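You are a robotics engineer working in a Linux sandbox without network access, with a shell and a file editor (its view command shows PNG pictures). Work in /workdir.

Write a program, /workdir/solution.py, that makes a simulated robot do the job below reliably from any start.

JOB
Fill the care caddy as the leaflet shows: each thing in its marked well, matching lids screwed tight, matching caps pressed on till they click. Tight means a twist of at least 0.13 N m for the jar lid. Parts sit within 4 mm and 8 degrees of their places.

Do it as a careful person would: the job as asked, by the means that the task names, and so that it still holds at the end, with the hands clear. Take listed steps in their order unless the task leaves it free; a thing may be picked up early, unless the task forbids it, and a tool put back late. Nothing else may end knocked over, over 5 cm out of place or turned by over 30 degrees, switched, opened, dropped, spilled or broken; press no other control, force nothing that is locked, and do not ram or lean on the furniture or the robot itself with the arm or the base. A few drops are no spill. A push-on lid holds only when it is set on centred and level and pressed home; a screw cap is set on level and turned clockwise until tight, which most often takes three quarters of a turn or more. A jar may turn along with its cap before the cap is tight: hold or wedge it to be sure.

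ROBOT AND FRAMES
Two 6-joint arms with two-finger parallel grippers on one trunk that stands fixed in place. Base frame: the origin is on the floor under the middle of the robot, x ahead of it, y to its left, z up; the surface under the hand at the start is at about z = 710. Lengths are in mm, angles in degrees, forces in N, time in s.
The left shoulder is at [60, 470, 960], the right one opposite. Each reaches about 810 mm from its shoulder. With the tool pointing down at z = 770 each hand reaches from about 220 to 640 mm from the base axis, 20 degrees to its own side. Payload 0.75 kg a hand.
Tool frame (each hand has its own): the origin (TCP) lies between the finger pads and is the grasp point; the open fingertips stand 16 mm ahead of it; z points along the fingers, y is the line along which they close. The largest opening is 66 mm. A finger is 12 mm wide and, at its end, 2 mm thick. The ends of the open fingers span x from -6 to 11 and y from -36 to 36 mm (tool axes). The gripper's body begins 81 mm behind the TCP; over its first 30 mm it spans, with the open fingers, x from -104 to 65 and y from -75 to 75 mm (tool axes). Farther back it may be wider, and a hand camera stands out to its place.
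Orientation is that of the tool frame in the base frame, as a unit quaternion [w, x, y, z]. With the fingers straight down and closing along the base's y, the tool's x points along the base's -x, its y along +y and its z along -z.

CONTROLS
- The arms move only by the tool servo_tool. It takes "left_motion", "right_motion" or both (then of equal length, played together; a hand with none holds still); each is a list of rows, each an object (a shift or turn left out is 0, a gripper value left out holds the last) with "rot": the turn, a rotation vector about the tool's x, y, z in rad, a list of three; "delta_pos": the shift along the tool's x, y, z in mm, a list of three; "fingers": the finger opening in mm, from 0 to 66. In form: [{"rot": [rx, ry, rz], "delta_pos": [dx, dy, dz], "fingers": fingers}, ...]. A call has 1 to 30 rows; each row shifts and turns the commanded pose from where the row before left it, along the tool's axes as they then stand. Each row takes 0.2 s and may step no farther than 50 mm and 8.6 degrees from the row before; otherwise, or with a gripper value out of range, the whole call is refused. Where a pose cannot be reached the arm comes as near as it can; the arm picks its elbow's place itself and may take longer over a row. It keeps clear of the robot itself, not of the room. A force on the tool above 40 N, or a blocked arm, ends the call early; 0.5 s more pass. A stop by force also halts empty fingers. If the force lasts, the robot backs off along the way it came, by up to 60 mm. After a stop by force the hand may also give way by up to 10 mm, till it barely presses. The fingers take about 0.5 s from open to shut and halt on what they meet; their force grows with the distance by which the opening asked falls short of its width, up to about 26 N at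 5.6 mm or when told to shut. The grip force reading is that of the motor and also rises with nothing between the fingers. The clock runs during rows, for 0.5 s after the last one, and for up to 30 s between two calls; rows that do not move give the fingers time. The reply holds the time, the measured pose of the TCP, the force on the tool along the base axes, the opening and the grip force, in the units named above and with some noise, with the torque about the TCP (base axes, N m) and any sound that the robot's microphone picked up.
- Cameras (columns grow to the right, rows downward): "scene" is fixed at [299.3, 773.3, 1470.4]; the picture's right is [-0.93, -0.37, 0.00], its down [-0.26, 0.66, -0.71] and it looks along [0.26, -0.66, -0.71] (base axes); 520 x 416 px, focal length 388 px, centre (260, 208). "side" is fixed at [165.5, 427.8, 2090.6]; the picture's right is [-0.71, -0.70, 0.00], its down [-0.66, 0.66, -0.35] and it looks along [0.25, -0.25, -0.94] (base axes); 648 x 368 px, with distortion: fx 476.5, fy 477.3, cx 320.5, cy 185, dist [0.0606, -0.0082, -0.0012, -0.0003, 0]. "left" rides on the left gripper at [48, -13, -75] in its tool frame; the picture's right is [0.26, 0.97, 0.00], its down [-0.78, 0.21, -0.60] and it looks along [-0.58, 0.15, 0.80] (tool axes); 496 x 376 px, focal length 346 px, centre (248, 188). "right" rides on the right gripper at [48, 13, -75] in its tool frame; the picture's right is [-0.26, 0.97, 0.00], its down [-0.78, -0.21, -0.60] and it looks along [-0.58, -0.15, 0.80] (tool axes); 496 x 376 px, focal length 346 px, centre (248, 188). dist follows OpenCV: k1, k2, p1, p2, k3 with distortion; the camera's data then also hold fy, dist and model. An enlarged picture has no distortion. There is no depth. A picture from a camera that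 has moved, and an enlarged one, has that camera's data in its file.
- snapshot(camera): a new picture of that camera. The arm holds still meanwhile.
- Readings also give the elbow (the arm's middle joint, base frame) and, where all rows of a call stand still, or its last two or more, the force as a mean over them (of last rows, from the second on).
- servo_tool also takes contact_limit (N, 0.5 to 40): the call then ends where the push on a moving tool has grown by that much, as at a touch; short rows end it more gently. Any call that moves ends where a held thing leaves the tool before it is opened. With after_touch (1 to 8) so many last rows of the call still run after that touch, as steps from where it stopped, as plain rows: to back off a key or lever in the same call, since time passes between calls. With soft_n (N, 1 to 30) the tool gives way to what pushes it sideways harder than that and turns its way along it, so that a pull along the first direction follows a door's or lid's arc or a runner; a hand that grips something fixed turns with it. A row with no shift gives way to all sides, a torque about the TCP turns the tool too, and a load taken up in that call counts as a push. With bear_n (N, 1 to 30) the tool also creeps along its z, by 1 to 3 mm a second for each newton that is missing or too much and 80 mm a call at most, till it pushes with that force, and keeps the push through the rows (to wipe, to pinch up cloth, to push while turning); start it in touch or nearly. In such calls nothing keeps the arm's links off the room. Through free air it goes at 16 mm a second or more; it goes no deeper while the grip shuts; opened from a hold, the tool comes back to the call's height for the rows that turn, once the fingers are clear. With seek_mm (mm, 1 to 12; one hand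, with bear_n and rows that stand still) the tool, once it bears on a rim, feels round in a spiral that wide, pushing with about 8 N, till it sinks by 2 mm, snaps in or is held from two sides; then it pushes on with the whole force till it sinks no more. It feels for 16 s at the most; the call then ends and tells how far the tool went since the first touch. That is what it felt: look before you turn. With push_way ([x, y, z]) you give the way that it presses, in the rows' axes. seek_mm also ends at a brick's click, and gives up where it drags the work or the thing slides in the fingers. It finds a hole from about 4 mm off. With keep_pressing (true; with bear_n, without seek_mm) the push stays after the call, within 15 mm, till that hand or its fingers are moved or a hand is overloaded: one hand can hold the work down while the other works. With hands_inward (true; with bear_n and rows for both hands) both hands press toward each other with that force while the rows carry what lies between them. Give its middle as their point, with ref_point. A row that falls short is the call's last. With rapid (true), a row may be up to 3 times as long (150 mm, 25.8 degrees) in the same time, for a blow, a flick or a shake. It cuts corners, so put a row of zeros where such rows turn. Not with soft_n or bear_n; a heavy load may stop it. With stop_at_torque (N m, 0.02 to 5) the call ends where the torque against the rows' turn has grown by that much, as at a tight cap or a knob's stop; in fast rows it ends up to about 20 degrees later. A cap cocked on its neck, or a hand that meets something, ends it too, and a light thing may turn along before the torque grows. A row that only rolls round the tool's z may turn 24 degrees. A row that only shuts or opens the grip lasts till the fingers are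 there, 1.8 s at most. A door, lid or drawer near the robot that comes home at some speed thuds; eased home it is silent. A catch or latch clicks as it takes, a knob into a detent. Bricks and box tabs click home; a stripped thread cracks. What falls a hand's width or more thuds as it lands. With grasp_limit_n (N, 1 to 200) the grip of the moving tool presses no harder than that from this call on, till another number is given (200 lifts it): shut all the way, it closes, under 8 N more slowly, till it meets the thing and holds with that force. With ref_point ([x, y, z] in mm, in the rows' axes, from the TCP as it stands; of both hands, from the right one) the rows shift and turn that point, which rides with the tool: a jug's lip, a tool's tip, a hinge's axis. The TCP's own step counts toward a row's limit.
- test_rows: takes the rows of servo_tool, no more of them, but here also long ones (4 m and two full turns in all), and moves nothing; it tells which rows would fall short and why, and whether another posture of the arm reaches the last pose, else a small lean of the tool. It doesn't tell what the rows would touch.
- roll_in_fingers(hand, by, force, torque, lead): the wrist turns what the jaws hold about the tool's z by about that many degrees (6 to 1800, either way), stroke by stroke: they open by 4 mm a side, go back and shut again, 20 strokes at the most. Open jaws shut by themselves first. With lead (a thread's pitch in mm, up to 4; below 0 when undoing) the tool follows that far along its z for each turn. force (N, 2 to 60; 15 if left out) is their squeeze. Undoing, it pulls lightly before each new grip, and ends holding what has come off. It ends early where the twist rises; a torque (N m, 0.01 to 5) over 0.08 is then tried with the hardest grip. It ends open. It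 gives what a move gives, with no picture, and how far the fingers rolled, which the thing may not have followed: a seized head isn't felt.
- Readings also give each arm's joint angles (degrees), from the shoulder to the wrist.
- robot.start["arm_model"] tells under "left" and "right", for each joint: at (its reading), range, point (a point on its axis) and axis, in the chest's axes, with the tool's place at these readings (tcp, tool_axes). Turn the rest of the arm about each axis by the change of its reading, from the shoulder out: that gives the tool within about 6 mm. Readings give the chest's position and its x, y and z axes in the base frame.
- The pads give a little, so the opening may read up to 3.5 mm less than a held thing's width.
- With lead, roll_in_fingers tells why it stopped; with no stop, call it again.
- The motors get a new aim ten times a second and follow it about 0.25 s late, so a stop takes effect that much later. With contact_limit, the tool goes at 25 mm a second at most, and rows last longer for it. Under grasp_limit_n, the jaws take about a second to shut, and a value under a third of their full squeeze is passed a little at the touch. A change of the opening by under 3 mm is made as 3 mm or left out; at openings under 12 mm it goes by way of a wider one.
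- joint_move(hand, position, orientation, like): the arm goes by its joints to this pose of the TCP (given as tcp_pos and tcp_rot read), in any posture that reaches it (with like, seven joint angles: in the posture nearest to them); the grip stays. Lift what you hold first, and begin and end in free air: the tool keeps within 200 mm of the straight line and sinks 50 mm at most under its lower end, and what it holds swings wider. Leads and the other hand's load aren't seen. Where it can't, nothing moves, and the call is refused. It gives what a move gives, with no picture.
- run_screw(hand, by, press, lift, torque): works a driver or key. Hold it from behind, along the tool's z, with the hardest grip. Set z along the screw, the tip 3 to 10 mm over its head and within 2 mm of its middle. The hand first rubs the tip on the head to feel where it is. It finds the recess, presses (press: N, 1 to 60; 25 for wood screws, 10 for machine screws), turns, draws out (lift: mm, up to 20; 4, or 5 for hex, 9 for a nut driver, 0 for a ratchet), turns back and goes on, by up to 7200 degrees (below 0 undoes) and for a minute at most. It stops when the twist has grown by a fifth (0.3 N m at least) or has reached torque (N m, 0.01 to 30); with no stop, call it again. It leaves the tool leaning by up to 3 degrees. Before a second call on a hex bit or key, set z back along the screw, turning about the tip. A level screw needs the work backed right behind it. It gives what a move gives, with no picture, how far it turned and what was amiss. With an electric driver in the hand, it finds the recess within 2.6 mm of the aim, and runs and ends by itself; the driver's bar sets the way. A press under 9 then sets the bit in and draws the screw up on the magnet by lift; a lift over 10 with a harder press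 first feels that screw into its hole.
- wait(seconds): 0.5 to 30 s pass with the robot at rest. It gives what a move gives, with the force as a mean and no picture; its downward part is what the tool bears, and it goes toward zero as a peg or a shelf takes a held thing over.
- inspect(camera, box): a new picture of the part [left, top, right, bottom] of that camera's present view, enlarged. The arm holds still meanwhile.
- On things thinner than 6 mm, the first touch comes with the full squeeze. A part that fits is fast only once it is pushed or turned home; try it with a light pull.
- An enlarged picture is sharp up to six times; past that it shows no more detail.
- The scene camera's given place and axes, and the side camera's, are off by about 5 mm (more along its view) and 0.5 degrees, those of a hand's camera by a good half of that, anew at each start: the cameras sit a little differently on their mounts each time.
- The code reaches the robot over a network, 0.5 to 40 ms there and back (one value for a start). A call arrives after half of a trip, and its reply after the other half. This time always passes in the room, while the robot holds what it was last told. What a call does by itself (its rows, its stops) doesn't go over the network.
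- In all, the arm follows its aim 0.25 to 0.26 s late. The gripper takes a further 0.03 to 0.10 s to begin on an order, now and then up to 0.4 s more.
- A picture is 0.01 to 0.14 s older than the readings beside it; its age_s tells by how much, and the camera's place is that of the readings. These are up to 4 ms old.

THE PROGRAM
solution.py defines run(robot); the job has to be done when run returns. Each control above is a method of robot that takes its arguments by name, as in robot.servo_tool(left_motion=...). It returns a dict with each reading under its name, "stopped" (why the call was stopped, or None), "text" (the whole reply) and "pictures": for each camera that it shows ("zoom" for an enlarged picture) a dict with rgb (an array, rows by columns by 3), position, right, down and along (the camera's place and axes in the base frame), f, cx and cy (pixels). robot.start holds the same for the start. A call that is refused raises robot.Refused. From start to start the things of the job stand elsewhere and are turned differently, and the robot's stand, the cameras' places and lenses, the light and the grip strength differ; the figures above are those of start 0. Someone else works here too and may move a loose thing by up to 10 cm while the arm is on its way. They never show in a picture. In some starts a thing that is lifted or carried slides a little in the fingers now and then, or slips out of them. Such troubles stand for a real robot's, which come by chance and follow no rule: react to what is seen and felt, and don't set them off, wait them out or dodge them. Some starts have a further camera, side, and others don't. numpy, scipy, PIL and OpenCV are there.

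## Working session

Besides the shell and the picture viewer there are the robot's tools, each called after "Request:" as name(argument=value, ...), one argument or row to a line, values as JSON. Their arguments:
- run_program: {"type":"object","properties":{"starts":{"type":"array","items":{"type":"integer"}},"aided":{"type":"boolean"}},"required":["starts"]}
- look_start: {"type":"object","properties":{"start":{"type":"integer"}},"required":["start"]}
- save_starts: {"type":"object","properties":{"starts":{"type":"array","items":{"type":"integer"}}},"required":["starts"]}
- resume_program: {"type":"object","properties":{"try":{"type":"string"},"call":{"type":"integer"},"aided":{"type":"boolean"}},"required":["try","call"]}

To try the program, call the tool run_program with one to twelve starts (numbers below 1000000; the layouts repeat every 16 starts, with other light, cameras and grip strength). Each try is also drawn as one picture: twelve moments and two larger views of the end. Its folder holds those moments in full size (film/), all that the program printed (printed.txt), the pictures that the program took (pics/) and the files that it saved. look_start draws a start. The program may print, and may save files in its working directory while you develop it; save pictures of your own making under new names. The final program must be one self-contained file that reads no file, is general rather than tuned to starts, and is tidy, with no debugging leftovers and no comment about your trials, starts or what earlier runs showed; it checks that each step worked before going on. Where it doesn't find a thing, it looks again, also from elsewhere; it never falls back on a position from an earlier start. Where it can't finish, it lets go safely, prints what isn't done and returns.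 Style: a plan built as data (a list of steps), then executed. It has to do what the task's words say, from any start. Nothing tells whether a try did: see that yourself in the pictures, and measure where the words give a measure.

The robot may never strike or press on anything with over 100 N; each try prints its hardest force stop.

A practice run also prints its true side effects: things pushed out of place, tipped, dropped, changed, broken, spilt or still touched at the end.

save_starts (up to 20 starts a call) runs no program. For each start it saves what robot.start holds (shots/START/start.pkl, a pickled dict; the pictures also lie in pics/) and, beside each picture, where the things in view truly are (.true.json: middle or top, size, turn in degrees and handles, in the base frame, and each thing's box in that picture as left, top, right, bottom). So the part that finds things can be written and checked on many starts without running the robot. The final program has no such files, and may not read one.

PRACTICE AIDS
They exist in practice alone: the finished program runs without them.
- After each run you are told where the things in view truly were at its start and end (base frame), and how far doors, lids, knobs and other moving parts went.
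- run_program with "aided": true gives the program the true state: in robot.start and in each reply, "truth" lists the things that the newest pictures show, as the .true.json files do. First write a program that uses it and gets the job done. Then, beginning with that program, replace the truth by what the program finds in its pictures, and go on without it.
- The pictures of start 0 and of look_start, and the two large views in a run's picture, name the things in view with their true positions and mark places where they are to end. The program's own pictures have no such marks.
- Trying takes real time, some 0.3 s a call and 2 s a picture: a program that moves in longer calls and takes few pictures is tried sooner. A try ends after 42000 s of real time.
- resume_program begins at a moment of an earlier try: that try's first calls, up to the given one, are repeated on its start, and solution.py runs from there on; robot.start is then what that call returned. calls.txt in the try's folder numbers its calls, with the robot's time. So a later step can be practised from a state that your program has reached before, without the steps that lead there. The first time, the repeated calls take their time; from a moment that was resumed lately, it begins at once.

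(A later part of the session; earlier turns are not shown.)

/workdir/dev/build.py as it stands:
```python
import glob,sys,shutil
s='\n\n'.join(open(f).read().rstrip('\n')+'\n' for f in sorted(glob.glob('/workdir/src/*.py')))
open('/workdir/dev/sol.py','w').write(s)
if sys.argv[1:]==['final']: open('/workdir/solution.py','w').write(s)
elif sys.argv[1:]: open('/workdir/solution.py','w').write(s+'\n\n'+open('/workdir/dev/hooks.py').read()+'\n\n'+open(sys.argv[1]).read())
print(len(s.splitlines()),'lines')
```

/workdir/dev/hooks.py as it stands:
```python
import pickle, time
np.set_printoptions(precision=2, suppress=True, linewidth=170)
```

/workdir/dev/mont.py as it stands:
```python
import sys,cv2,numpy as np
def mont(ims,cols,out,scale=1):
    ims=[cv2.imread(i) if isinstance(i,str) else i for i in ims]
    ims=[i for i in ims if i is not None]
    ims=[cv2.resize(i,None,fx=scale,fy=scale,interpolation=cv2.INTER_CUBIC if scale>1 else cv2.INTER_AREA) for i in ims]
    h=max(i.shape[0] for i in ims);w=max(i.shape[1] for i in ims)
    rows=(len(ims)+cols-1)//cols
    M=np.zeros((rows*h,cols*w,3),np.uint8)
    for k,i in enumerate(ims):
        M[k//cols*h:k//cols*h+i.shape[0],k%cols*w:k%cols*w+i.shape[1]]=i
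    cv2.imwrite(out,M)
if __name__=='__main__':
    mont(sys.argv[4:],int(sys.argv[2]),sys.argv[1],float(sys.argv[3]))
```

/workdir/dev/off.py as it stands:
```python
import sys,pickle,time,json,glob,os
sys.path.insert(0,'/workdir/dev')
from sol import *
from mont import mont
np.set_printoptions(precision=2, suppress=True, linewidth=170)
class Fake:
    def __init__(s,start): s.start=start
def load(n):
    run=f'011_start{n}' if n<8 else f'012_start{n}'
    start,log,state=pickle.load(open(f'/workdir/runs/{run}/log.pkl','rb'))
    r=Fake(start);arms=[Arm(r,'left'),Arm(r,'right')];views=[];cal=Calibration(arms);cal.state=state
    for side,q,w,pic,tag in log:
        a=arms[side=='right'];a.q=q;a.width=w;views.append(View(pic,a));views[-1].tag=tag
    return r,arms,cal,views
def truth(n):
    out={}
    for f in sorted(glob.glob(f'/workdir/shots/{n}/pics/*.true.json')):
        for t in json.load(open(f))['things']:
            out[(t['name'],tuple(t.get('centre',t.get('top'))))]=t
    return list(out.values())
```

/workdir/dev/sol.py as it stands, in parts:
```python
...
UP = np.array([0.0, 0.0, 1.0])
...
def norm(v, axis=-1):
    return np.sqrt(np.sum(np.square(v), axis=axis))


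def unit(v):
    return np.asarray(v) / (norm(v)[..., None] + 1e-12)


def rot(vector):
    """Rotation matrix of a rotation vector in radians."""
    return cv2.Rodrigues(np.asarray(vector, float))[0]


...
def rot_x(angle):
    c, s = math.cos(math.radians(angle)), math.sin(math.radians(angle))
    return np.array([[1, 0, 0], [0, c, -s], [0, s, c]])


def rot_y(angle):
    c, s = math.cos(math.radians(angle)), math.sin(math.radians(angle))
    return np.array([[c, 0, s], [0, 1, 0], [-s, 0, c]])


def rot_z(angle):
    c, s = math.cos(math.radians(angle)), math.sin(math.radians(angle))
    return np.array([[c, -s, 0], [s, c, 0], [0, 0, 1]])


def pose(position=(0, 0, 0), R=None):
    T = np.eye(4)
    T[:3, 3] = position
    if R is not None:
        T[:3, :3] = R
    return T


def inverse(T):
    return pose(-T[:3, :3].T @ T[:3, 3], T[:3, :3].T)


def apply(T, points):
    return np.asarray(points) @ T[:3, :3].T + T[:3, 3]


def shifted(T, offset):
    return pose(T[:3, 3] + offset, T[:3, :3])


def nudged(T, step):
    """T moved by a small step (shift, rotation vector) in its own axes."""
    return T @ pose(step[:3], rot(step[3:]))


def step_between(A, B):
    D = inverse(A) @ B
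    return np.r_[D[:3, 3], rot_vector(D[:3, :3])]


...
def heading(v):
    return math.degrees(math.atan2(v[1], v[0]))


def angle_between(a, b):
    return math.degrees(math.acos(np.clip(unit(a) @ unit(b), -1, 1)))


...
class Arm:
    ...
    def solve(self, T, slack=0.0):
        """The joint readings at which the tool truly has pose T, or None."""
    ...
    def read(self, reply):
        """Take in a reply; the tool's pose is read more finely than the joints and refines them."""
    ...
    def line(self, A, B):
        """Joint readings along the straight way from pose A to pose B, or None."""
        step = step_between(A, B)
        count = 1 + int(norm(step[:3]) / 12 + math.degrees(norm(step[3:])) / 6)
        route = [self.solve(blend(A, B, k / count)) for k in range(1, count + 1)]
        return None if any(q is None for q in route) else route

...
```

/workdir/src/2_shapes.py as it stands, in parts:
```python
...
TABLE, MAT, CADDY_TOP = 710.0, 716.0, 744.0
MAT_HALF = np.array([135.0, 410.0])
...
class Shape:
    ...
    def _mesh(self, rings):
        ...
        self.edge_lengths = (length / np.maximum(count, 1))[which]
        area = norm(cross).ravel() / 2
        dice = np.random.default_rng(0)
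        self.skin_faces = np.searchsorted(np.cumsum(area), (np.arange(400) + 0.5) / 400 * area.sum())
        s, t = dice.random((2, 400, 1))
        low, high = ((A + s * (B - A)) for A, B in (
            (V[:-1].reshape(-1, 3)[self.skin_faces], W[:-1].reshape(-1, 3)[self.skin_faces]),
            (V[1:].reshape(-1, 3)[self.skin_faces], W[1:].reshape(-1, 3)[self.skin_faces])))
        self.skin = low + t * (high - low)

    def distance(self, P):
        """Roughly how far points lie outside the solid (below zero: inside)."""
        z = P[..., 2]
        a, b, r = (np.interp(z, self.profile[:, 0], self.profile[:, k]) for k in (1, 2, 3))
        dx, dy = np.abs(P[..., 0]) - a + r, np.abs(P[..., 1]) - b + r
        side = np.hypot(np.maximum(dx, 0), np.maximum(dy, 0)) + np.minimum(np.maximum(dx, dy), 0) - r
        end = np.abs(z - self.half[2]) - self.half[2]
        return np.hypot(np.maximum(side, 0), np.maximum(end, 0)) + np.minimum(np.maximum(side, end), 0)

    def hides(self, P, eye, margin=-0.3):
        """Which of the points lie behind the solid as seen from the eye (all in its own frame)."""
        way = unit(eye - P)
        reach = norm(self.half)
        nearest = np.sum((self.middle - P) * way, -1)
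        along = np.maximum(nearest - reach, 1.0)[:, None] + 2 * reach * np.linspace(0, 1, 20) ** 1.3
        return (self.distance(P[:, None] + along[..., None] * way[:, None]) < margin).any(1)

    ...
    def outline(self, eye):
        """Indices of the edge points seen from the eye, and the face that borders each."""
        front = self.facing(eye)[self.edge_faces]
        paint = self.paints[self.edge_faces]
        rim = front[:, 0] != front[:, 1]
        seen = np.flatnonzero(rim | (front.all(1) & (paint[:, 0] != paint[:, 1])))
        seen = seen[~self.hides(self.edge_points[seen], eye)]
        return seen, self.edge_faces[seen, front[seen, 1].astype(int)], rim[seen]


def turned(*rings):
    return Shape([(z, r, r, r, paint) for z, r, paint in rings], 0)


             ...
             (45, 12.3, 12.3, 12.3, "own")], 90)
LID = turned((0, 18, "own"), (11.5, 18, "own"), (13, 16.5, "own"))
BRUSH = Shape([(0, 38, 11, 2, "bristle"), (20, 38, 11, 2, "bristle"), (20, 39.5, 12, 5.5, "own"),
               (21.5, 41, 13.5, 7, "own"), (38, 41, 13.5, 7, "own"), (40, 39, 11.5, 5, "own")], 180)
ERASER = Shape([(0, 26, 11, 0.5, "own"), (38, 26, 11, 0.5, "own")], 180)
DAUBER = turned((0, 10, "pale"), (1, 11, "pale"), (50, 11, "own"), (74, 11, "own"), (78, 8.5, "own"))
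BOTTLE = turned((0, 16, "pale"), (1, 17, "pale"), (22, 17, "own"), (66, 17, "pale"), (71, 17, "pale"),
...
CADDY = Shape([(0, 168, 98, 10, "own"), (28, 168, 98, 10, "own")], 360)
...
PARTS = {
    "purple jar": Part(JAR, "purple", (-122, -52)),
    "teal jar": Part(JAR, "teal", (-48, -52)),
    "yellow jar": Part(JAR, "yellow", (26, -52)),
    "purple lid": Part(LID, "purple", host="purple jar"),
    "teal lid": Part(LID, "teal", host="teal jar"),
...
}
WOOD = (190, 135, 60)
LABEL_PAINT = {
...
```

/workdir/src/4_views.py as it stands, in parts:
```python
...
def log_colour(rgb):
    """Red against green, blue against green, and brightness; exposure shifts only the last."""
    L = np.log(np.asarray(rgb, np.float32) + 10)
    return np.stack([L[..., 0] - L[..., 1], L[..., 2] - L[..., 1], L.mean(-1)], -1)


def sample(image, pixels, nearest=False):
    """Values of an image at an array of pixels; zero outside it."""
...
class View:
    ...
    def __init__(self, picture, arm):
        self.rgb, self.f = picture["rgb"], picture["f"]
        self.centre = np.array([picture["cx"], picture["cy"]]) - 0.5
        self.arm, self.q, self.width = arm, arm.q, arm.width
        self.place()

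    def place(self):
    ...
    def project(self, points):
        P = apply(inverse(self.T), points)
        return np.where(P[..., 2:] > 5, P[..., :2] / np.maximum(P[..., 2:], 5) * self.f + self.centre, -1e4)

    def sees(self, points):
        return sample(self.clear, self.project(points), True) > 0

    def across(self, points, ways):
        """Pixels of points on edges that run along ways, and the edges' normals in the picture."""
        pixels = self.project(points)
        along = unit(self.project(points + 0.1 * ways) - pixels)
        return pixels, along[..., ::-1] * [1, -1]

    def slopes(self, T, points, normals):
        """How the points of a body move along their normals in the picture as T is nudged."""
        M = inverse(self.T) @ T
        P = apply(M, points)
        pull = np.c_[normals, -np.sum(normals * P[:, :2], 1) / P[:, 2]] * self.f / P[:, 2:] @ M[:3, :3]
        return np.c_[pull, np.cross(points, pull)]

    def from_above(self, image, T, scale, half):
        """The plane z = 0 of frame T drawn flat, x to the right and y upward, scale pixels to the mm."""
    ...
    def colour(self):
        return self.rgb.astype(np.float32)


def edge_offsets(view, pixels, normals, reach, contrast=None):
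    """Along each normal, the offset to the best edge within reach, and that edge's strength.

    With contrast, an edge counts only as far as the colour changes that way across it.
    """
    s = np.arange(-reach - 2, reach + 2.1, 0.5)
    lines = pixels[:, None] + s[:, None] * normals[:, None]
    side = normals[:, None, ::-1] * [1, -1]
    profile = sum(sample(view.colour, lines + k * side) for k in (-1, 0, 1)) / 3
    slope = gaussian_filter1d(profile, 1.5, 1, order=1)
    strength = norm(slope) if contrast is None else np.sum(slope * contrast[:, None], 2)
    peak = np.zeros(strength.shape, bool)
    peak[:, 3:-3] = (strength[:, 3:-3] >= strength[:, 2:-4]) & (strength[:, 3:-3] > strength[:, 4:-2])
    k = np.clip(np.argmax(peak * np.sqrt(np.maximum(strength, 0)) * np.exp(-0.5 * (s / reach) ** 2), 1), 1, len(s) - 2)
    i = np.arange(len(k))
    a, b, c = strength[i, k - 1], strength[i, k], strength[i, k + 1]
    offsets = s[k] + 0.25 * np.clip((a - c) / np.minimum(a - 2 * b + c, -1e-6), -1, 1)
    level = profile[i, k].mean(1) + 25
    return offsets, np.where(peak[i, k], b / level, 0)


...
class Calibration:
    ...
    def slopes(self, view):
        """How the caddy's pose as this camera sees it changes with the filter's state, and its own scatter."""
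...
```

```bash
cd /workdir && python3 - <<'EOF'
s=open('src/2_shapes.py').read()
s=s.replace('''DAUBER = turned((0, 10, "pale"), (1, 11, "pale"), (50, 11, "own"), (74, 11, "own"), (78, 8.5, "own"))''',
'''DAUBER = turned((0, 10, "any"), (1, 11, "any"), (20, 11, "dull"), (50, 11, "own"), (74, 11, "own"), (78, 8.5, "own"))''')
s=s.replace('''(0, 38, 11, 2, "bristle"), (20, 38, 11, 2, "bristle")''','''(0, 38, 11, 2, "any"), (20, 38, 11, 2, "any")''')
s=s.replace('''WOOD = (190, 135, 60)''','''# How paints look (see log_colour): two chroma values, the brightness and how far that may differ.
NEUTRAL = np.float32([0.11, -0.15])
PAINTS = {
    "purple": (0.38, 0.37, 4.3, 0.7), "teal": (-0.58, -0.12, 4.2, 0.7), "yellow": (0.29, -1.2, 4.6, 0.7),
    "green": (-0.49, -0.52, 4.2, 0.7), "orange": (0.66, -0.88, 4.4, 0.7), "pink": (0.63, 0.12, 4.6, 0.7),
    "red": (1.1, -0.2, 4.4, 0.6), "blue": (-0.28, 0.47, 4.4, 0.6), "brown": (0.46, -0.43, 4.3, 0.6),
    "tan": (0.18, -0.37, 5.0, 0.5), "grey": (0.12, -0.2, 4.8, 0.5), "white": (0.09, -0.14, 5.3, 0.35),
    "black": (0.11, -0.13, 3.8, 0.5), "pale": (0.1, -0.15, 4.95, 0.6), "dull": (0.1, -0.13, 4.5, 0.5),
    "mat": (-0.06, 0.05, 4.55, 0.45),
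}
WOOD = (190, 135, 60)''')
s=s.replace('''        self.skin = low + t * (high - low)
''','''        self.skin = low + t * (high - low)
        self.skin_paints = self.paints[self.skin_faces]
        self.own_middle = UP * self.skin[self.skin_paints == "own", 2].mean()

    def rests(self):
        """The ways in which it can lie on a flat top, the likely ones first, with each one's symmetry."""
        side = [(rot_x(90), 360)]
        end = [] if self.period in (0, 90) else [(rot_y(90), 360)]
        return [(np.eye(3), self.period), *side, *end, (rot_x(180), self.period)]

    def lying(self, R, place, level):
        """Its pose with axes R when its middle is over the place and it rests on that level."""
        middle = R @ self.middle
        return pose([place[0] - middle[0], place[1] - middle[1], level - (self.corners @ R[2]).min()], R)
''')
open('src/2_shapes.py','w').write(s)

s=open('src/4_views.py').read()
s=s.replace('''        return self.rgb.astype(np.float32)
''','''        return self.rgb.astype(np.float32)

    @cached_property
    def grain(self):
        """The direction of edges, as the cosine and sine of twice their normal's angle, and their strength."""
        L = cv2.GaussianBlur(np.log(self.colour + 20), (0, 0), 0.8)
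        gx, gy = cv2.Sobel(L, cv2.CV_32F, 1, 0, scale=1 / 8), cv2.Sobel(L, cv2.CV_32F, 0, 1, scale=1 / 8)
        xx, xy, yy = (gx * gx).mean(2), (gx * gy).mean(2), (gy * gy).mean(2)
        G = np.stack([xx - yy, 2 * xy, xx + yy], -1) / (xx + yy + 0.025 ** 2)[..., None]
        return cv2.GaussianBlur(G, (0, 0), 1.0)

    def likeness(self, paint):
        """How much each pixel looks like the paint, from 0 to 255; a shine may bleach it."""
        if paint not in self.paints:
            L = log_colour(cv2.blur(self.rgb, (3, 3)))
            *chroma, brightness, spread = PAINTS[paint]
            tint, seen = np.float32(chroma) - NEUTRAL, L[..., :2] - NEUTRAL
            share = np.clip(seen @ tint / (tint @ tint + 1e-3), 0.65, 1.25)
            off = norm(seen - share[..., None] * tint) / (0.07 + 0.08 * norm(tint))
            dim = np.maximum(np.abs(L[..., 2] - brightness) - spread, 0) / 0.15
            self.paints[paint] = np.uint8(255 * np.exp(-0.5 * (off ** 2 + dim ** 2)))
        return self.paints[paint]
''')
s=s.replace('''        self.arm, self.q, self.width = arm, arm.q, arm.width
''','''        self.arm, self.q, self.width = arm, arm.q, arm.width
        self.paints = {}
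''')
open('src/4_views.py','w').write(s)
EOF
cat > src/5_world.py <<'EOF'
# ---------------------------------------------------------------- what stands where

class Thing:
    """A part of the kit; T is its pose, or None while that is not known."""

    def __init__(self, name, part):
        self.name = name
        self.shape, self.colour, self.well, self.host = part
        self.T = None
        self.views = []   # pictures taken since it last moved

    @property
    def middle(self):
        return apply(self.T, self.shape.middle)


class World:
    """The mat, the caddy and the parts, and how they are found in pictures."""

    def __init__(self, calibration):
        self.calibration = calibration
        self.things = {name: Thing(name, part) for name, part in PARTS.items()}
        self.mat = None

    @property
    def caddy(self):
        return shifted(self.calibration.caddy, (MAT - CADDY_TOP) * UP)

    def solids(self, but=()):
        """Shape and pose of the caddy and of each part whose place is known."""
        known = [(t.shape, t.T) for t in self.things.values() if t.T is not None and t not in but]
        return known + [(CADDY, self.caddy)]

    def level(self, points):
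        """The height of the top that lies under each point."""
        on_mat = (np.abs(apply(inverse(self.mat), points)[..., :2]) < MAT_HALF).all(-1)
        on_caddy = (np.abs(apply(inverse(self.caddy), points)[..., :2]) < CADDY.half[:2]).all(-1)
        return np.where(on_caddy, CADDY_TOP, np.where(on_mat, MAT, TABLE))

    def hidden(self, view, points, but=(), margin=1.0):
        """Which points the eye cannot see for other things."""
        covered = np.zeros(len(points), bool)
        way = unit(view.eye - points)
        for shape, T in self.solids(but):
            to = apply(T, shape.middle) - points
            along = np.maximum(np.sum(to * way, 1), 0)
            near = ~covered & (norm(to - along[:, None] * way) < norm(shape.half))
            if near.any():
                back = inverse(T)
                covered[near] = shape.hides(apply(back, points[near]), apply(back, view.eye),
                                            -0.3 if shape is CADDY else margin)
        return covered

    def find_mat(self, views):
        best = (-np.inf, None)
        for turn in np.arange(-2, 2.1, 0.5):
            T, half = pose([500, 50, MAT], rot_z(turn)), np.array([300, 640])
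            seen = [view.from_above(view.clear * 255, T, 0.5, half) > 250 for view in views]
            blue = sum(s * (view.from_above(view.likeness("mat"), T, 0.5, half) - 110.0) for view, s in zip(views, seen))
            votes = np.float32(blue / np.maximum(sum(seen), 1))
            sums = cv2.boxFilter(votes, -1, np.int32(MAT_HALF), anchor=(0, 0), borderType=cv2.BORDER_CONSTANT)
            _, score, _, at = cv2.minMaxLoc(sums)
            if score > best[0]:
                corner = np.array([2 * at[0] - 1 - half[0], half[1] - 2 * at[1] + 1])
                best = (score, T @ pose([*corner + MAT_HALF * [1, -1], 0]))
        self.mat = best[1]

    # Fitting a part's shape to pictures

    def outline(self, thing, T, view):
        """The points of the part's outline that this view shows, with their pixels and normals there."""
        shape = thing.shape
        seen = shape.outline(apply(inverse(T), view.eye))
        points = apply(T, shape.edge_points[seen])
        shown = view.sees(points)
        shown[shown] = ~self.hidden(view, points[shown], [thing])
        seen = seen[shown]
        return (shape.edge_points[seen], shape.edge_lengths[seen],
                *view.across(points[shown], shape.edge_ways[seen] @ T[:3, :3].T))

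    def scores(self, thing, T, views, shifts=np.zeros((1, 3))):
        """How well edges and colours bear out the part at pose T, for each shift of it, and how much was seen."""
        shape, middle = thing.shape, apply(T, thing.shape.middle)
        edge, colour, length, area = np.zeros(len(shifts)), np.zeros(len(shifts)), 0.0, 0.0
        for view in views:
            moves = (view.project(middle + shifts) - view.project(middle))[:, None]
            _, lengths, pixels, normals = self.outline(thing, T, view)
            doubled = np.c_[normals[:, 0] ** 2 - normals[:, 1] ** 2, 2 * normals[:, 0] * normals[:, 1]]
            edge += np.sum(sample(view.grain, pixels + moves)[..., :2] * doubled, 2) @ lengths
            length += lengths.sum()
            eye = apply(inverse(T), view.eye)
            weight = np.sum(unit(eye - shape.skin) * shape.normals[shape.skin_faces], 1)
            skin = apply(T, shape.skin)
            shown = (weight > 0.2) & (shape.skin_paints != "any") & view.sees(skin)
            shown[shown] = ~shape.hides(shape.skin[shown], eye) & ~self.hidden(view, skin[shown], [thing])
            weight *= np.where(shape.skin_paints == "own", 1, 0.4)
            for paint in set(shape.skin_paints[shown]):
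                these = shown & (shape.skin_paints == paint)
                likeness = view.likeness(thing.colour if paint == "own" else paint)
                colour += sample(likeness, view.project(skin[these]) + moves) @ weight[these] / 255
            area += weight[shown].sum()
        return edge / (length + 20), colour / (area + 5), length

    def fit(self, thing, T, views, prior, reaches=(4, 2.5, 1.5)):
        """Pull the part's outline onto the edges in the views; prior tells how firmly T holds."""
        start = T
        for reach in reaches:
            marks = []
            for view in views:
                points, lengths, pixels, normals = self.outline(thing, T, view)
                if len(points) > 3:
                    scale = view.f / norm(apply(T, thing.shape.middle) - view.eye)
                    offsets, strength = edge_offsets(view, pixels, normals, max(reach * scale, 2))
                    trust = lengths / 12 * strength / (strength + 0.02) / (0.1 + (0.6 / scale) ** 2)
                    marks.append((view, points, normals, pixels + offsets[:, None] * normals, scale, trust))
            for _ in range(3):
                H, pull = prior.copy(), -prior @ step_between(start, T)
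                for view, points, normals, found, scale, trust in marks:
                    miss = np.sum((found - view.project(apply(T, points))) * normals, 1) / scale
                    weight = trust / (1 + (2.5 * miss / reach) ** 2) ** 2
                    J = view.slopes(T, points, normals) / scale
                    H += J.T @ (J * weight[:, None])
                    pull += J.T @ (weight * miss)
                T = nudged(T, np.linalg.solve(H, pull))
        return T

    def fit_resting(self, thing, T, views):
        """Fit a part that rests on a top; across an edge of the mat it may be tilted."""
        points = apply(T, thing.shape.corners)
        foot = points[points[:, 2] < points[:, 2].min() + 0.4 * np.ptp(points[:, 2])]
        uneven = np.ptp(np.minimum(self.level(foot), MAT)) > 0
        T = self.fit(thing, T, views, firmness(T, [8, 8, 3 if uneven else 0.5], [8 if uneven else 0.2] * 2 + [12]))
        return T

    def seeds(self, thing, views, height, around, radius, count):
        """Places over which the part's own colour shows at that height in most views."""
        T, half = pose([*around[:2], height]), np.broadcast_to(radius, 2)
        votes, voters = 0.0, 0.5
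        for view in views:
            likeness = view.likeness(thing.colour).astype(np.float32)
            if thing.colour == "black":
                likeness *= np.minimum(2.5 * cv2.blur(view.grain[..., 2], (9, 9)), 1)
            seen = view.from_above(view.clear * 255, T, 0.5, half) > 250
            votes, voters = votes + seen * view.from_above(likeness, T, 0.5, half), voters + seen
        rows, columns = np.indices(voters.shape)
        places = apply(T, np.stack([2 * columns - half[0], half[1] - 2 * rows, 0 * rows], -1))
        free = np.abs(self.level(places) + 35 - height) < 45
        for shape, S in self.solids([thing]):
            near = norm((places - apply(S, shape.middle))[..., :2]) < norm(shape.half)
            free[near] &= shape.distance(apply(inverse(S), places[near] * [1, 1, 0] + UP * min(height, apply(S, shape.middle)[2]))) > 2
        free &= apply(inverse(self.mat), places)[..., 0] < MAT_HALF[0] + 60
        votes = cv2.GaussianBlur(np.float32(votes / voters * free), (0, 0), 0.3 * thing.shape.half[:2].mean())
        peaks = free & (votes == cv2.dilate(votes, np.ones((13, 13)))) & (votes > max(15, 0.35 * votes.max()))
        return places[peaks][np.argsort(-votes[peaks])][:count]

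    def search(self, thing, views, around, radius, ways):
        """The best score and pose of the part within the radius, lying in one of these ways."""
        shape, guesses = thing.shape, []
        grid = np.array([(x, y, 0) for x in range(-12, 13, 2) for y in range(-12, 13, 2)], float)
        for rest, period in ways:
            height = apply(shape.lying(rest, (0, 0), MAT - 2), shape.own_middle)[2]
            for seed in self.seeds(thing, views, height, around, radius, 12 if thing.colour == "black" else 4):
                near = self.best_views(views, seed, 3)
                for yaw in range(0, max(period, 1), 15):
                    R = rot_z(yaw) @ rest
                    T = shape.lying(R, seed + R @ (shape.middle - shape.own_middle), self.level(seed))
                    edge, colour, _ = self.scores(thing, T, near, grid)
                    score = (edge + 0.15) * colour
                    guesses.append((score.max(), R, apply(T, shape.middle) + grid[score.argmax()]))
        best = (0.0, None)
        for _, R, middle in sorted(guesses, key=lambda guess: -guess[0])[:4]:
            near = self.best_views(views, middle, 6)
            T = self.fit_resting(thing, shape.lying(R, middle, self.level(middle)), near)
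            score = self.score(thing, T, near)
            if score > best[0]:
                best = (score, T)
        return best

    def score(self, thing, T, views):
        edge, colour, _ = self.scores(thing, T, views)
        self.last = (edge[0], colour[0])
        return max(edge[0], 0) * colour[0]

    @staticmethod
    def best_views(views, point, count):
        """The views that show most of the space around the point, the nearer the better."""
        cloud = point + 20 * np.r_[np.eye(3), -np.eye(3)]
        worth = [view.sees(cloud).mean() ** 3 / norm(view.eye - point) for view in views]
        return [views[k] for k in np.argsort(worth)[::-1][:count] if worth[k] > 0]


def firmness(T, shift, turn, axes=np.eye(3)):
    """Weights that hold pose T to within these shifts (mm) and turns (degrees) about the given axes."""
    own = np.kron(np.eye(2), axes.T @ T[:3, :3])
    return own.T @ np.diag(1 / np.r_[shift, np.radians(turn)] ** 2) @ own
EOF
python3 - <<'EOF'
s=open('/workdir/src/2_shapes.py').read()
s=s.replace('''        """Indices of the edge points seen from the eye, and the face that borders each."""''','''        """Indices of the edge points that the eye sees as a rim or as a border between paints."""''')
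s=s.replace('''        seen = seen[~self.hides(self.edge_points[seen], eye)]
        return seen, self.edge_faces[seen, front[seen, 1].astype(int)], rim[seen]''','''        return seen[~self.hides(self.edge_points[seen], eye)]''')
open('/workdir/src/2_shapes.py','w').write(s)
EOF
python3 dev/build.py; cat > dev/t14.py <<'EOF'
from off import *
ORDER=[n for k in ('bottle','jar','lid','cap','red','blue','medium','soft','eraser','white','black','stiff') for n in PARTS if k in n.split()]
def crop(w,t,v,size=130):
    pts,_,px,_=w.outline(t,t.T,v);m=v.project(t.middle);h=max(20,np.abs(px-m).max()+6) if len(px) else 50;k=size/2/h
    A=np.array([[k,0,size/2-k*m[0]],[0,k,size/2-k*m[1]]]);im=cv2.warpAffine(v.rgb[...,::-1],A,(size,size),flags=cv2.INTER_CUBIC)
    im=(255*(im/255.)**.75).astype(np.uint8)
    for p in ((px-m)*k+size/2)[::2]: cv2.circle(im,np.int32(np.round(p)),0,(0,255,255),-1)
    return im
if __name__=='__main__':
  ims=[]
  for n in map(int,sys.argv[1:]):
    r,arms,cal,views=load(n);w=World(cal);t0=time.time();w.find_mat([v for v in views if v.tag=='survey'])
    tr=truth(n);c=[t for t in tr if 'caddy' in t['name']][0]
    M=inverse(cal.caddy@inverse(pose([*c['centre'][:2],744],rot_z(c['yaw']))))
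    print('start',n,'mat',(M@w.mat)[:2,3],round(heading((M@w.mat)[:3,0]),1),round(time.time()-t0,1));out=[]
    for name in ORDER:
        t=w.things[name];t0=time.time()
        s,T=w.search(t,views,(450,70),(260,620),t.shape.rests()[:1])
        if s<0.3:
            s2,T2=w.search(t,views,(450,70),(260,620),t.shape.rests()[1:2])
            if s2>s: s,T=s2,T2
        if T is None: out.append(name+' NONE');ims.append(np.zeros((130,130,3),np.uint8));continue
        t.T=T;vs=w.best_views(views,t.middle,6);w.score(t,T,vs);m=apply(M,t.middle)
        c=[x for x in tr if x['name'].split()[-1]==name.split()[-1] and norm(np.array(x['centre'])-m)<30]
        tilt=angle_between(T[:3,2],UP)
        e=f" d{norm(np.array(c[0]['centre'])-m):.1f} t{tilt:.0f}/{c[0]['tilt']}" if c else f' t{tilt:.0f}'
        out.append(f"{name[:3]}{name.split()[-1][:3]} {w.last[0]:.2f}*{w.last[1]:.2f}{e} {time.time()-t0:.1f}s")
        ims.append(crop(w,t,vs[0]))
    print('; '.join(out))
    pickle.dump(({k:t.T for k,t in w.things.items()},w.mat),open(f'/workdir/dev/found{n}.pkl','wb'))
  mont(ims,10,'/workdir/v/a.png')
EOF
cd dev; python3 t14.py 0 1 9
```

```text
977 lines
start 0 mat [501.42  50.98] 0.0 0.9
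clebot 0.62*0.80 d0.3 t0/0 1.0s; probot 0.70*0.83 d0.6 t1/0 1.0s; frebot 0.64*0.78 d0.3 t0/0 0.9s; purjar 0.66*0.75 d1.1 t0/0 1.1s; teajar 0.68*0.68 d1.1 t0/0 0.9s; yeljar 0.82*0.67 d1.1 t0/0 0.9s; purlid 0.77*0.92 t0 0.2s; tealid 0.65*0.93 t0 0.2s; yellid 0.79*0.88 t0 0.2s; grecap 0.68*0.83 d0.4 t0/0 0.3s; oracap 0.74*0.62 t0 0.3s; pincap 0.80*0.91 t0 0.2s; reddau 0.22*0.57 t90 1.8s; bludau 0.74*0.91 d1.4 t0/0 0.7s; medbru 0.44*0.68 d6.2 t0/0 2.2s; sofbru 0.69*0.80 d0.6 t0/0 1.2s; sueera 0.64*0.85 d1.2 t7/8 1.1s; whidau 0.58*0.68 d0.7 t0/0 0.9s; bladau 0.18*0.66 t90 3.9s; stibru 0.27*0.78 t2 4.5s
start 1 mat [501.3  -50.47] -0.5 0.8
clebot 0.61*0.64 d2.0 t0/0 0.9s; probot 0.73*0.71 d1.3 t0/0 1.0s; frebot 0.65*0.74 d1.3 t0/0 1.1s; purjar 0.66*0.66 d2.4 t0/0 1.0s; teajar 0.71*0.65 d1.8 t0/0 0.9s; yeljar 0.76*0.47 d2.0 t0/0 1.0s; purlid 0.64*0.86 t0 0.2s; tealid 0.58*0.81 t3 0.2s; yellid 0.59*0.78 t0 0.2s; grecap 0.63*0.73 d2.0 t0/0 0.3s; oracap 0.85*0.72 t0 0.3s; pincap 0.78*0.78 t0 0.3s; reddau 0.16*0.66 t90 2.0s; bludau 0.58*0.68 d2.1 t0/0 0.8s; medbru 0.33*0.77 t0 2.5s; sofbru 0.66*0.77 d1.5 t90/90 2.4s; sueera 0.61*0.67 d2.3 t0/0 1.2s; whidau 0.66*0.64 d2.3 t0/0 1.0s; bladau 0.19*0.57 t90 4.3s; stibru 0.22*0.52 t90 5.0s
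start 9 mat [502.39 150.75] 0.5 0.8
clebot 0.59*0.70 d2.3 t0/0 1.0s; probot 0.64*0.75 d1.9 t0/0 0.9s; frebot 0.59*0.50 d4.1 t90/90 1.5s; purjar 0.69*0.67 d1.6 t0/0 1.1s; teajar 0.68*0.69 d2.2 t0/0 1.0s; yeljar 0.83*0.67 d1.5 t0/0 0.9s; purlid 0.78*0.93 t0 0.2s; tealid 0.63*0.79 t0 0.2s; yellid 0.65*0.75 t0 0.2s; grecap 0.52*0.72 d2.5 t0/0 0.2s; oracap 0.82*0.72 t0 0.3s; pincap 0.47*0.85 t12 0.2s; reddau 0.65*0.85 d1.6 t0/0 1.0s; bludau 0.67*0.83 d1.1 t0/0 0.7s; medbru 0.38*0.68 t0 2.3s; sofbru 0.66*0.94 d1.6 t0/0 1.2s; sueera 0.62*0.76 d1.6 t0/0 1.1s; whidau 0.65*0.58 d1.3 t0/0 0.8s; bladau 0.31*0.72 t90 3.8s; stibru 0.33*0.87 t0 4.8s
```

View /workdir/v/a.png

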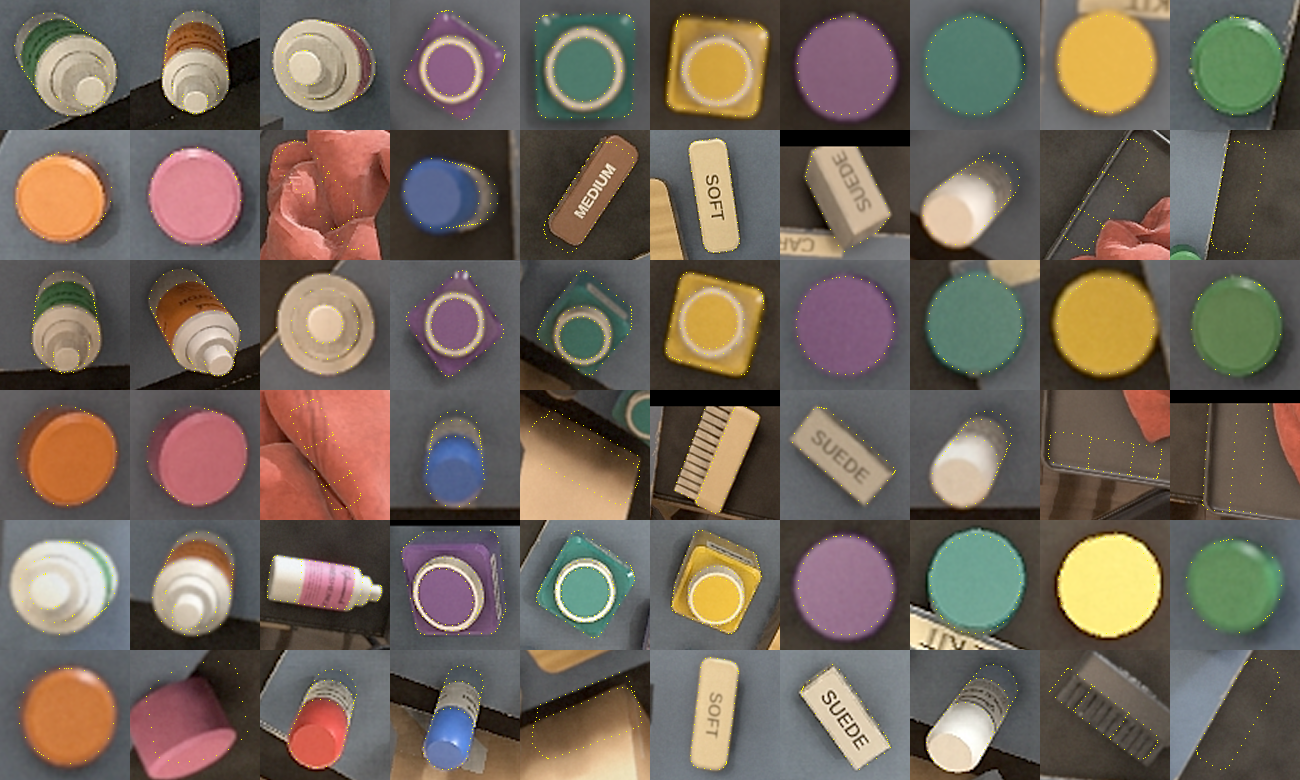

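```bash
cd /workdir && python3 - <<'EOF'
s=open('src/4_views.py').read()
s=s.replace('''    def likeness(self, paint):''','''    @cached_property
    def standout(self):
        """How much each pixel differs from its wider surroundings, from 0 to 1."""
        around = cv2.resize(cv2.medianBlur(cv2.pyrDown(self.rgb), 55), self.rgb.shape[1::-1])
        difference = (log_colour(cv2.blur(self.rgb, (3, 3))) - log_colour(around)) * np.float32([2, 2, 1])
        return np.clip(norm(difference) / 0.25 - 0.3, 0, 1)

    def likeness(self, paint):''')
open('src/4_views.py','w').write(s)
s=open('src/5_world.py').read()
a=s.index('    def fit_resting(');b=s.index('    def score(self')
s=s[:a]+'''    def resting(self, shape, R, place):
        """The poses in which a part may rest with its middle over the place: flat, or tipped over the mat's edge."""
        place = np.r_[place[:2], MAT]
        flat, here = shape.lying(R, place, max(self.level(place), MAT)), apply(inverse(self.mat), place)
        beyond = np.abs(here[:2]) - MAT_HALF
        k = np.argmax(beyond)
        if beyond[k] < -4 or self.level(place) == CADDY_TOP:
            return [flat]
        out, corners = self.mat[:3, k] * np.sign(here[k]), apply(flat, shape.corners)
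        foot = (corners[corners[:, 2] < MAT + 2] - place) @ out + beyond[k]
        poses = [flat] if beyond[k] < 4 else []
        if foot.min() < 3 and foot.max() > 10:
            tip = rot(np.cross(UP, out) * math.asin((MAT - TABLE) / max(foot.max(), 14)))
            poses.append(shape.lying(tip @ R, place, TABLE))
        if foot.min() > -3 or not poses:
            poses.append(shape.lying(R, place, TABLE))
        return poses

    def settle(self, thing, R, place, views):
        """The best score and pose of a part that rests near the place with about these axes."""
        best = (0.0, None)
        for T in self.resting(thing.shape, R, place):
            tipped = angle_between(T[2, :3], R[2]) > 1
            T = self.fit(thing, T, views, firmness(T, [8, 8, 0.7], [2 if tipped else 0.2] * 2 + [12]))
            score = self.score(thing, T, views)
            if score > best[0]:
                best = (score, T)
        return best

    def seeds(self, thing, views, height, around, radius, count):
        """Places over which the part's own colour stands out at that height in most views."""
        T, half = pose([*around[:2], height]), np.broadcast_to(radius, 2)
        votes, voters = 0.0, 0.5
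        for view in views:
            seen = view.from_above(view.clear * 255, T, 0.5, half) > 250
            votes = votes + seen * view.from_above(view.likeness(thing.colour) * view.standout, T, 0.5, half)
            voters = voters + seen
        rows, columns = np.indices(voters.shape)
        places = apply(T, np.stack([2 * columns - half[0], half[1] - 2 * rows, 0 * rows], -1))
        free = self.in_reach(places)
        for shape, S in self.solids([thing]):
            middle = apply(S, shape.middle)
            near = norm((places - middle)[..., :2]) < norm(shape.half)
            free[near] &= shape.distance(apply(inverse(S), places[near] + UP * (middle[2] - height))) > 2
        votes = cv2.GaussianBlur(np.float32(votes / voters * free), (0, 0), 0.3 * thing.shape.half[:2].mean())
        peaks = free & (votes == cv2.dilate(votes, np.ones((13, 13)))) & (votes > max(10, 0.3 * votes.max()))
        return places[peaks][np.argsort(-votes[peaks])][:count]

    def in_reach(self, places):
        x, y, _ = np.moveaxis(apply(inverse(self.mat), places), -1, 0)
        return (x < MAT_HALF[0] + 45) & (np.abs(y) < MAT_HALF[1] + 150) & (places[..., 0] > 180)

    def search(self, thing, views, around, radius, ways):
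        """The best score and pose of the part within the radius, lying in one of these ways."""
        shape, guesses = thing.shape, []
        grid = np.array([(x, y, 0) for x in range(-12, 13, 2) for y in range(-12, 13, 2)], float)
        for rest, period in ways:
            height = apply(shape.lying(rest, (0, 0), MAT - 2), shape.own_middle)[2]
            for seed in self.seeds(thing, views, height, around, radius, 12 if thing.colour == "black" else 4):
                near = self.best_views(views, seed, 3)
                for yaw in range(0, max(period, 1), 15):
                    R = rot_z(yaw) @ rest
                    T = shape.lying(R, seed + R @ (shape.middle - shape.own_middle), self.level(seed))
                    edge, colour, _ = self.scores(thing, T, near, grid)
                    score = (edge + 0.15) * colour
                    guesses.append((score.max(), R, apply(T, shape.middle) + grid[score.argmax()]))
        guesses.sort(key=lambda guess: -guess[0])
        fits = [self.settle(thing, R, middle, self.best_views(views, middle, 6)) for _, R, middle in guesses[:4]]
        return max([(0.0, None), *fits], key=lambda fit: fit[0])

'''+s[b:]
open('src/5_world.py','w').write(s)
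s=open('src/2_shapes.py').read()
s=s.replace('LID = turned((0, 18, "own"), (11.5, 18, "own"), (13, 16.5, "own"))','LID = turned((0, 19, "own"), (11.5, 19, "own"), (13, 17.5, "own"))')
open('src/2_shapes.py','w').write(s)
EOF
python3 dev/build.py; cd dev; python3 t14.py 0 1 9
```

```text
1002 lines
start 0 mat [501.42  50.98] 0.0 0.9
clebot 0.61*0.80 d0.3 t0/0 1.7s; probot 0.70*0.83 d0.6 t0/0 1.2s; frebot 0.64*0.78 d0.4 t0/0 0.7s; purjar 0.66*0.75 d1.2 t0/0 1.0s; teajar 0.68*0.69 d1.1 t0/0 1.0s; yeljar 0.82*0.67 d1.3 t0/0 0.9s; purlid 0.82*0.92 t0 0.2s; tealid 0.70*0.92 t0 0.2s; yellid 0.81*0.84 t0 0.2s; grecap 0.68*0.83 d0.4 t0/0 0.2s; oracap 0.74*0.62 t0 0.4s; pincap 0.80*0.91 t0 0.3s; reddau 0.57*0.72 d0.4 t0/0 1.0s; bludau 0.74*0.91 d1.5 t0/0 0.7s; medbru 0.38*0.65 d8.5 t0/0 2.5s; sofbru 0.69*0.80 d0.6 t0/0 1.3s; sueera 0.61*0.86 d0.9 t8/8 1.2s; whidau 0.58*0.68 d0.7 t0/0 0.9s; bladau 0.54*0.48 d0.9 t0/0 4.0s; stibru 0.30*0.81 t0 4.8s
start 1 mat [501.3  -50.47] -0.5 0.8
clebot 0.61*0.64 d2.1 t0/0 1.5s; probot 0.73*0.71 d1.4 t0/0 1.0s; frebot 0.66*0.74 d1.3 t0/0 0.8s; purjar 0.66*0.66 d2.4 t0/0 0.9s; teajar 0.71*0.65 d1.8 t0/0 0.9s; yeljar 0.76*0.48 d2.2 t0/0 1.0s; purlid 0.67*0.83 t0 0.2s; tealid 0.54*0.79 t0 0.2s; yellid 0.72*0.85 t9 0.2s; grecap 0.63*0.73 d2.0 t0/0 0.3s; oracap 0.85*0.71 t0 0.3s; pincap 0.78*0.78 t0 0.2s; reddau 0.57*0.66 d3.8 t0/0 1.0s; bludau 0.58*0.68 d2.1 t0/0 0.6s; medbru 0.46*0.81 d2.5 t90/90 2.1s; sofbru 0.66*0.77 d1.5 t90/90 2.2s; sueera 0.61*0.67 d2.3 t0/0 1.1s; whidau 0.66*0.64 d2.3 t0/0 0.9s; bladau 0.54*0.42 d1.7 t0/0 3.9s; stibru 0.27*0.43 t7 4.4s
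start 9 mat [502.39 150.75] 0.5 0.7
clebot 0.59*0.70 d2.3 t0/0 1.4s; probot 0.64*0.75 d1.9 t0/0 0.9s; frebot 0.59*0.50 d4.1 t90/90 1.3s; purjar 0.69*0.67 d1.6 t0/0 0.9s; teajar 0.68*0.69 d2.2 t0/0 0.9s; yeljar 0.83*0.66 d1.5 t0/0 0.9s; purlid 0.81*0.93 t0 0.2s; tealid 0.72*0.79 t9 0.2s; yellid 0.72*0.74 t0 0.2s; grecap 0.52*0.72 d2.5 t0/0 0.2s; oracap 0.82*0.72 t0 0.3s; pincap 0.60*0.90 t18 0.2s; reddau 0.65*0.85 d1.6 t0/0 1.0s; bludau 0.67*0.83 d1.1 t0/0 0.6s; medbru 0.38*0.68 t0 2.4s; sofbru 0.66*0.94 d1.6 t0/0 1.2s; sueera 0.62*0.76 d1.7 t0/0 1.1s; whidau 0.65*0.58 d1.3 t0/0 0.9s; bladau 0.22*0.77 t90 4.1s; stibru 0.38*0.88 t8 2.0s
```

View /workdir/v/a.png

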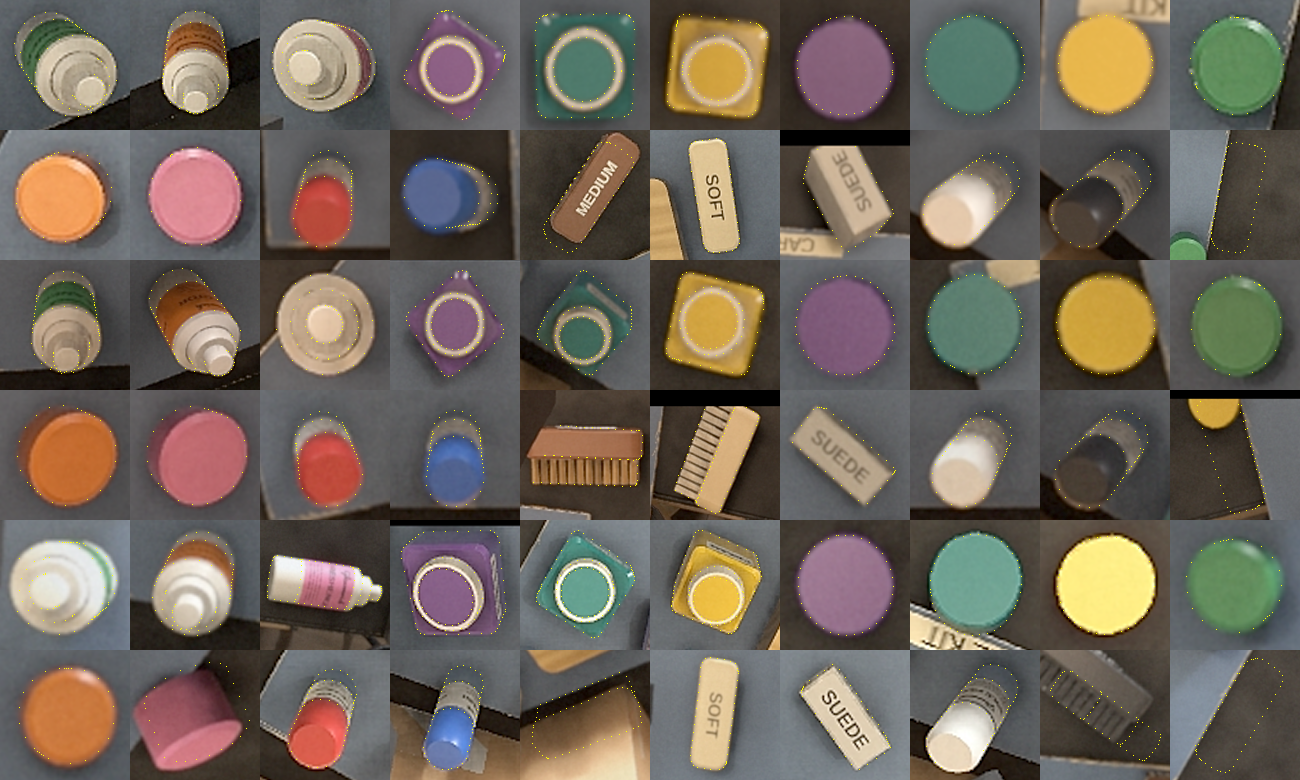

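```bash
cd /workdir/dev && cat > t15.py <<'EOF'
from off import *
ims=[]
n=14;r,arms,cal,views=load(n);w=World(cal);w.find_mat([v for v in views if v.tag=='survey'])
for z in (710,830,860):
    T=w.mat@pose([150,120,z-716],rot_z(-90));half=(640,170);sc=1.2
    acc=0;W=0
    for v in views:
        f=v.from_above(v.rgb,T,sc,half).astype(float);m=v.from_above(v.clear*255,T,sc,half)>250
        yy,xx=np.mgrid[:m.shape[0],:m.shape[1]];P=apply(T,np.stack([xx/sc-half[0],half[1]-yy/sc,0*xx],-1))
        ww=m*np.abs(unit(v.eye-P)[...,2])**(6 if z>710 else 40)
        acc=acc+f*ww[...,None];W=W+ww
    im=(255*(acc/(W[...,None]+1e-30)/255)**.6).astype(np.uint8)[...,::-1].copy()
    for x in range(0,320,50):
        r_=int((half[1]-(x-150))*sc);cv2.line(im,(0,r_),(2000,r_),(0,255,0),1);cv2.putText(im,str(x),(2,r_-2),0,.45,(0,255,255))
    for y in range(-500,760,100):
        c=int((half[0]-(y-120))*sc);cv2.line(im,(c,0),(c,2000),(0,255,0),1);cv2.putText(im,str(y),(c+2,14),0,.45,(0,255,255))
    ims.append(im)
mont(ims,1,'/workdir/v/a.png')
EOF
python3 t15.py
```

```text
(no output)
```

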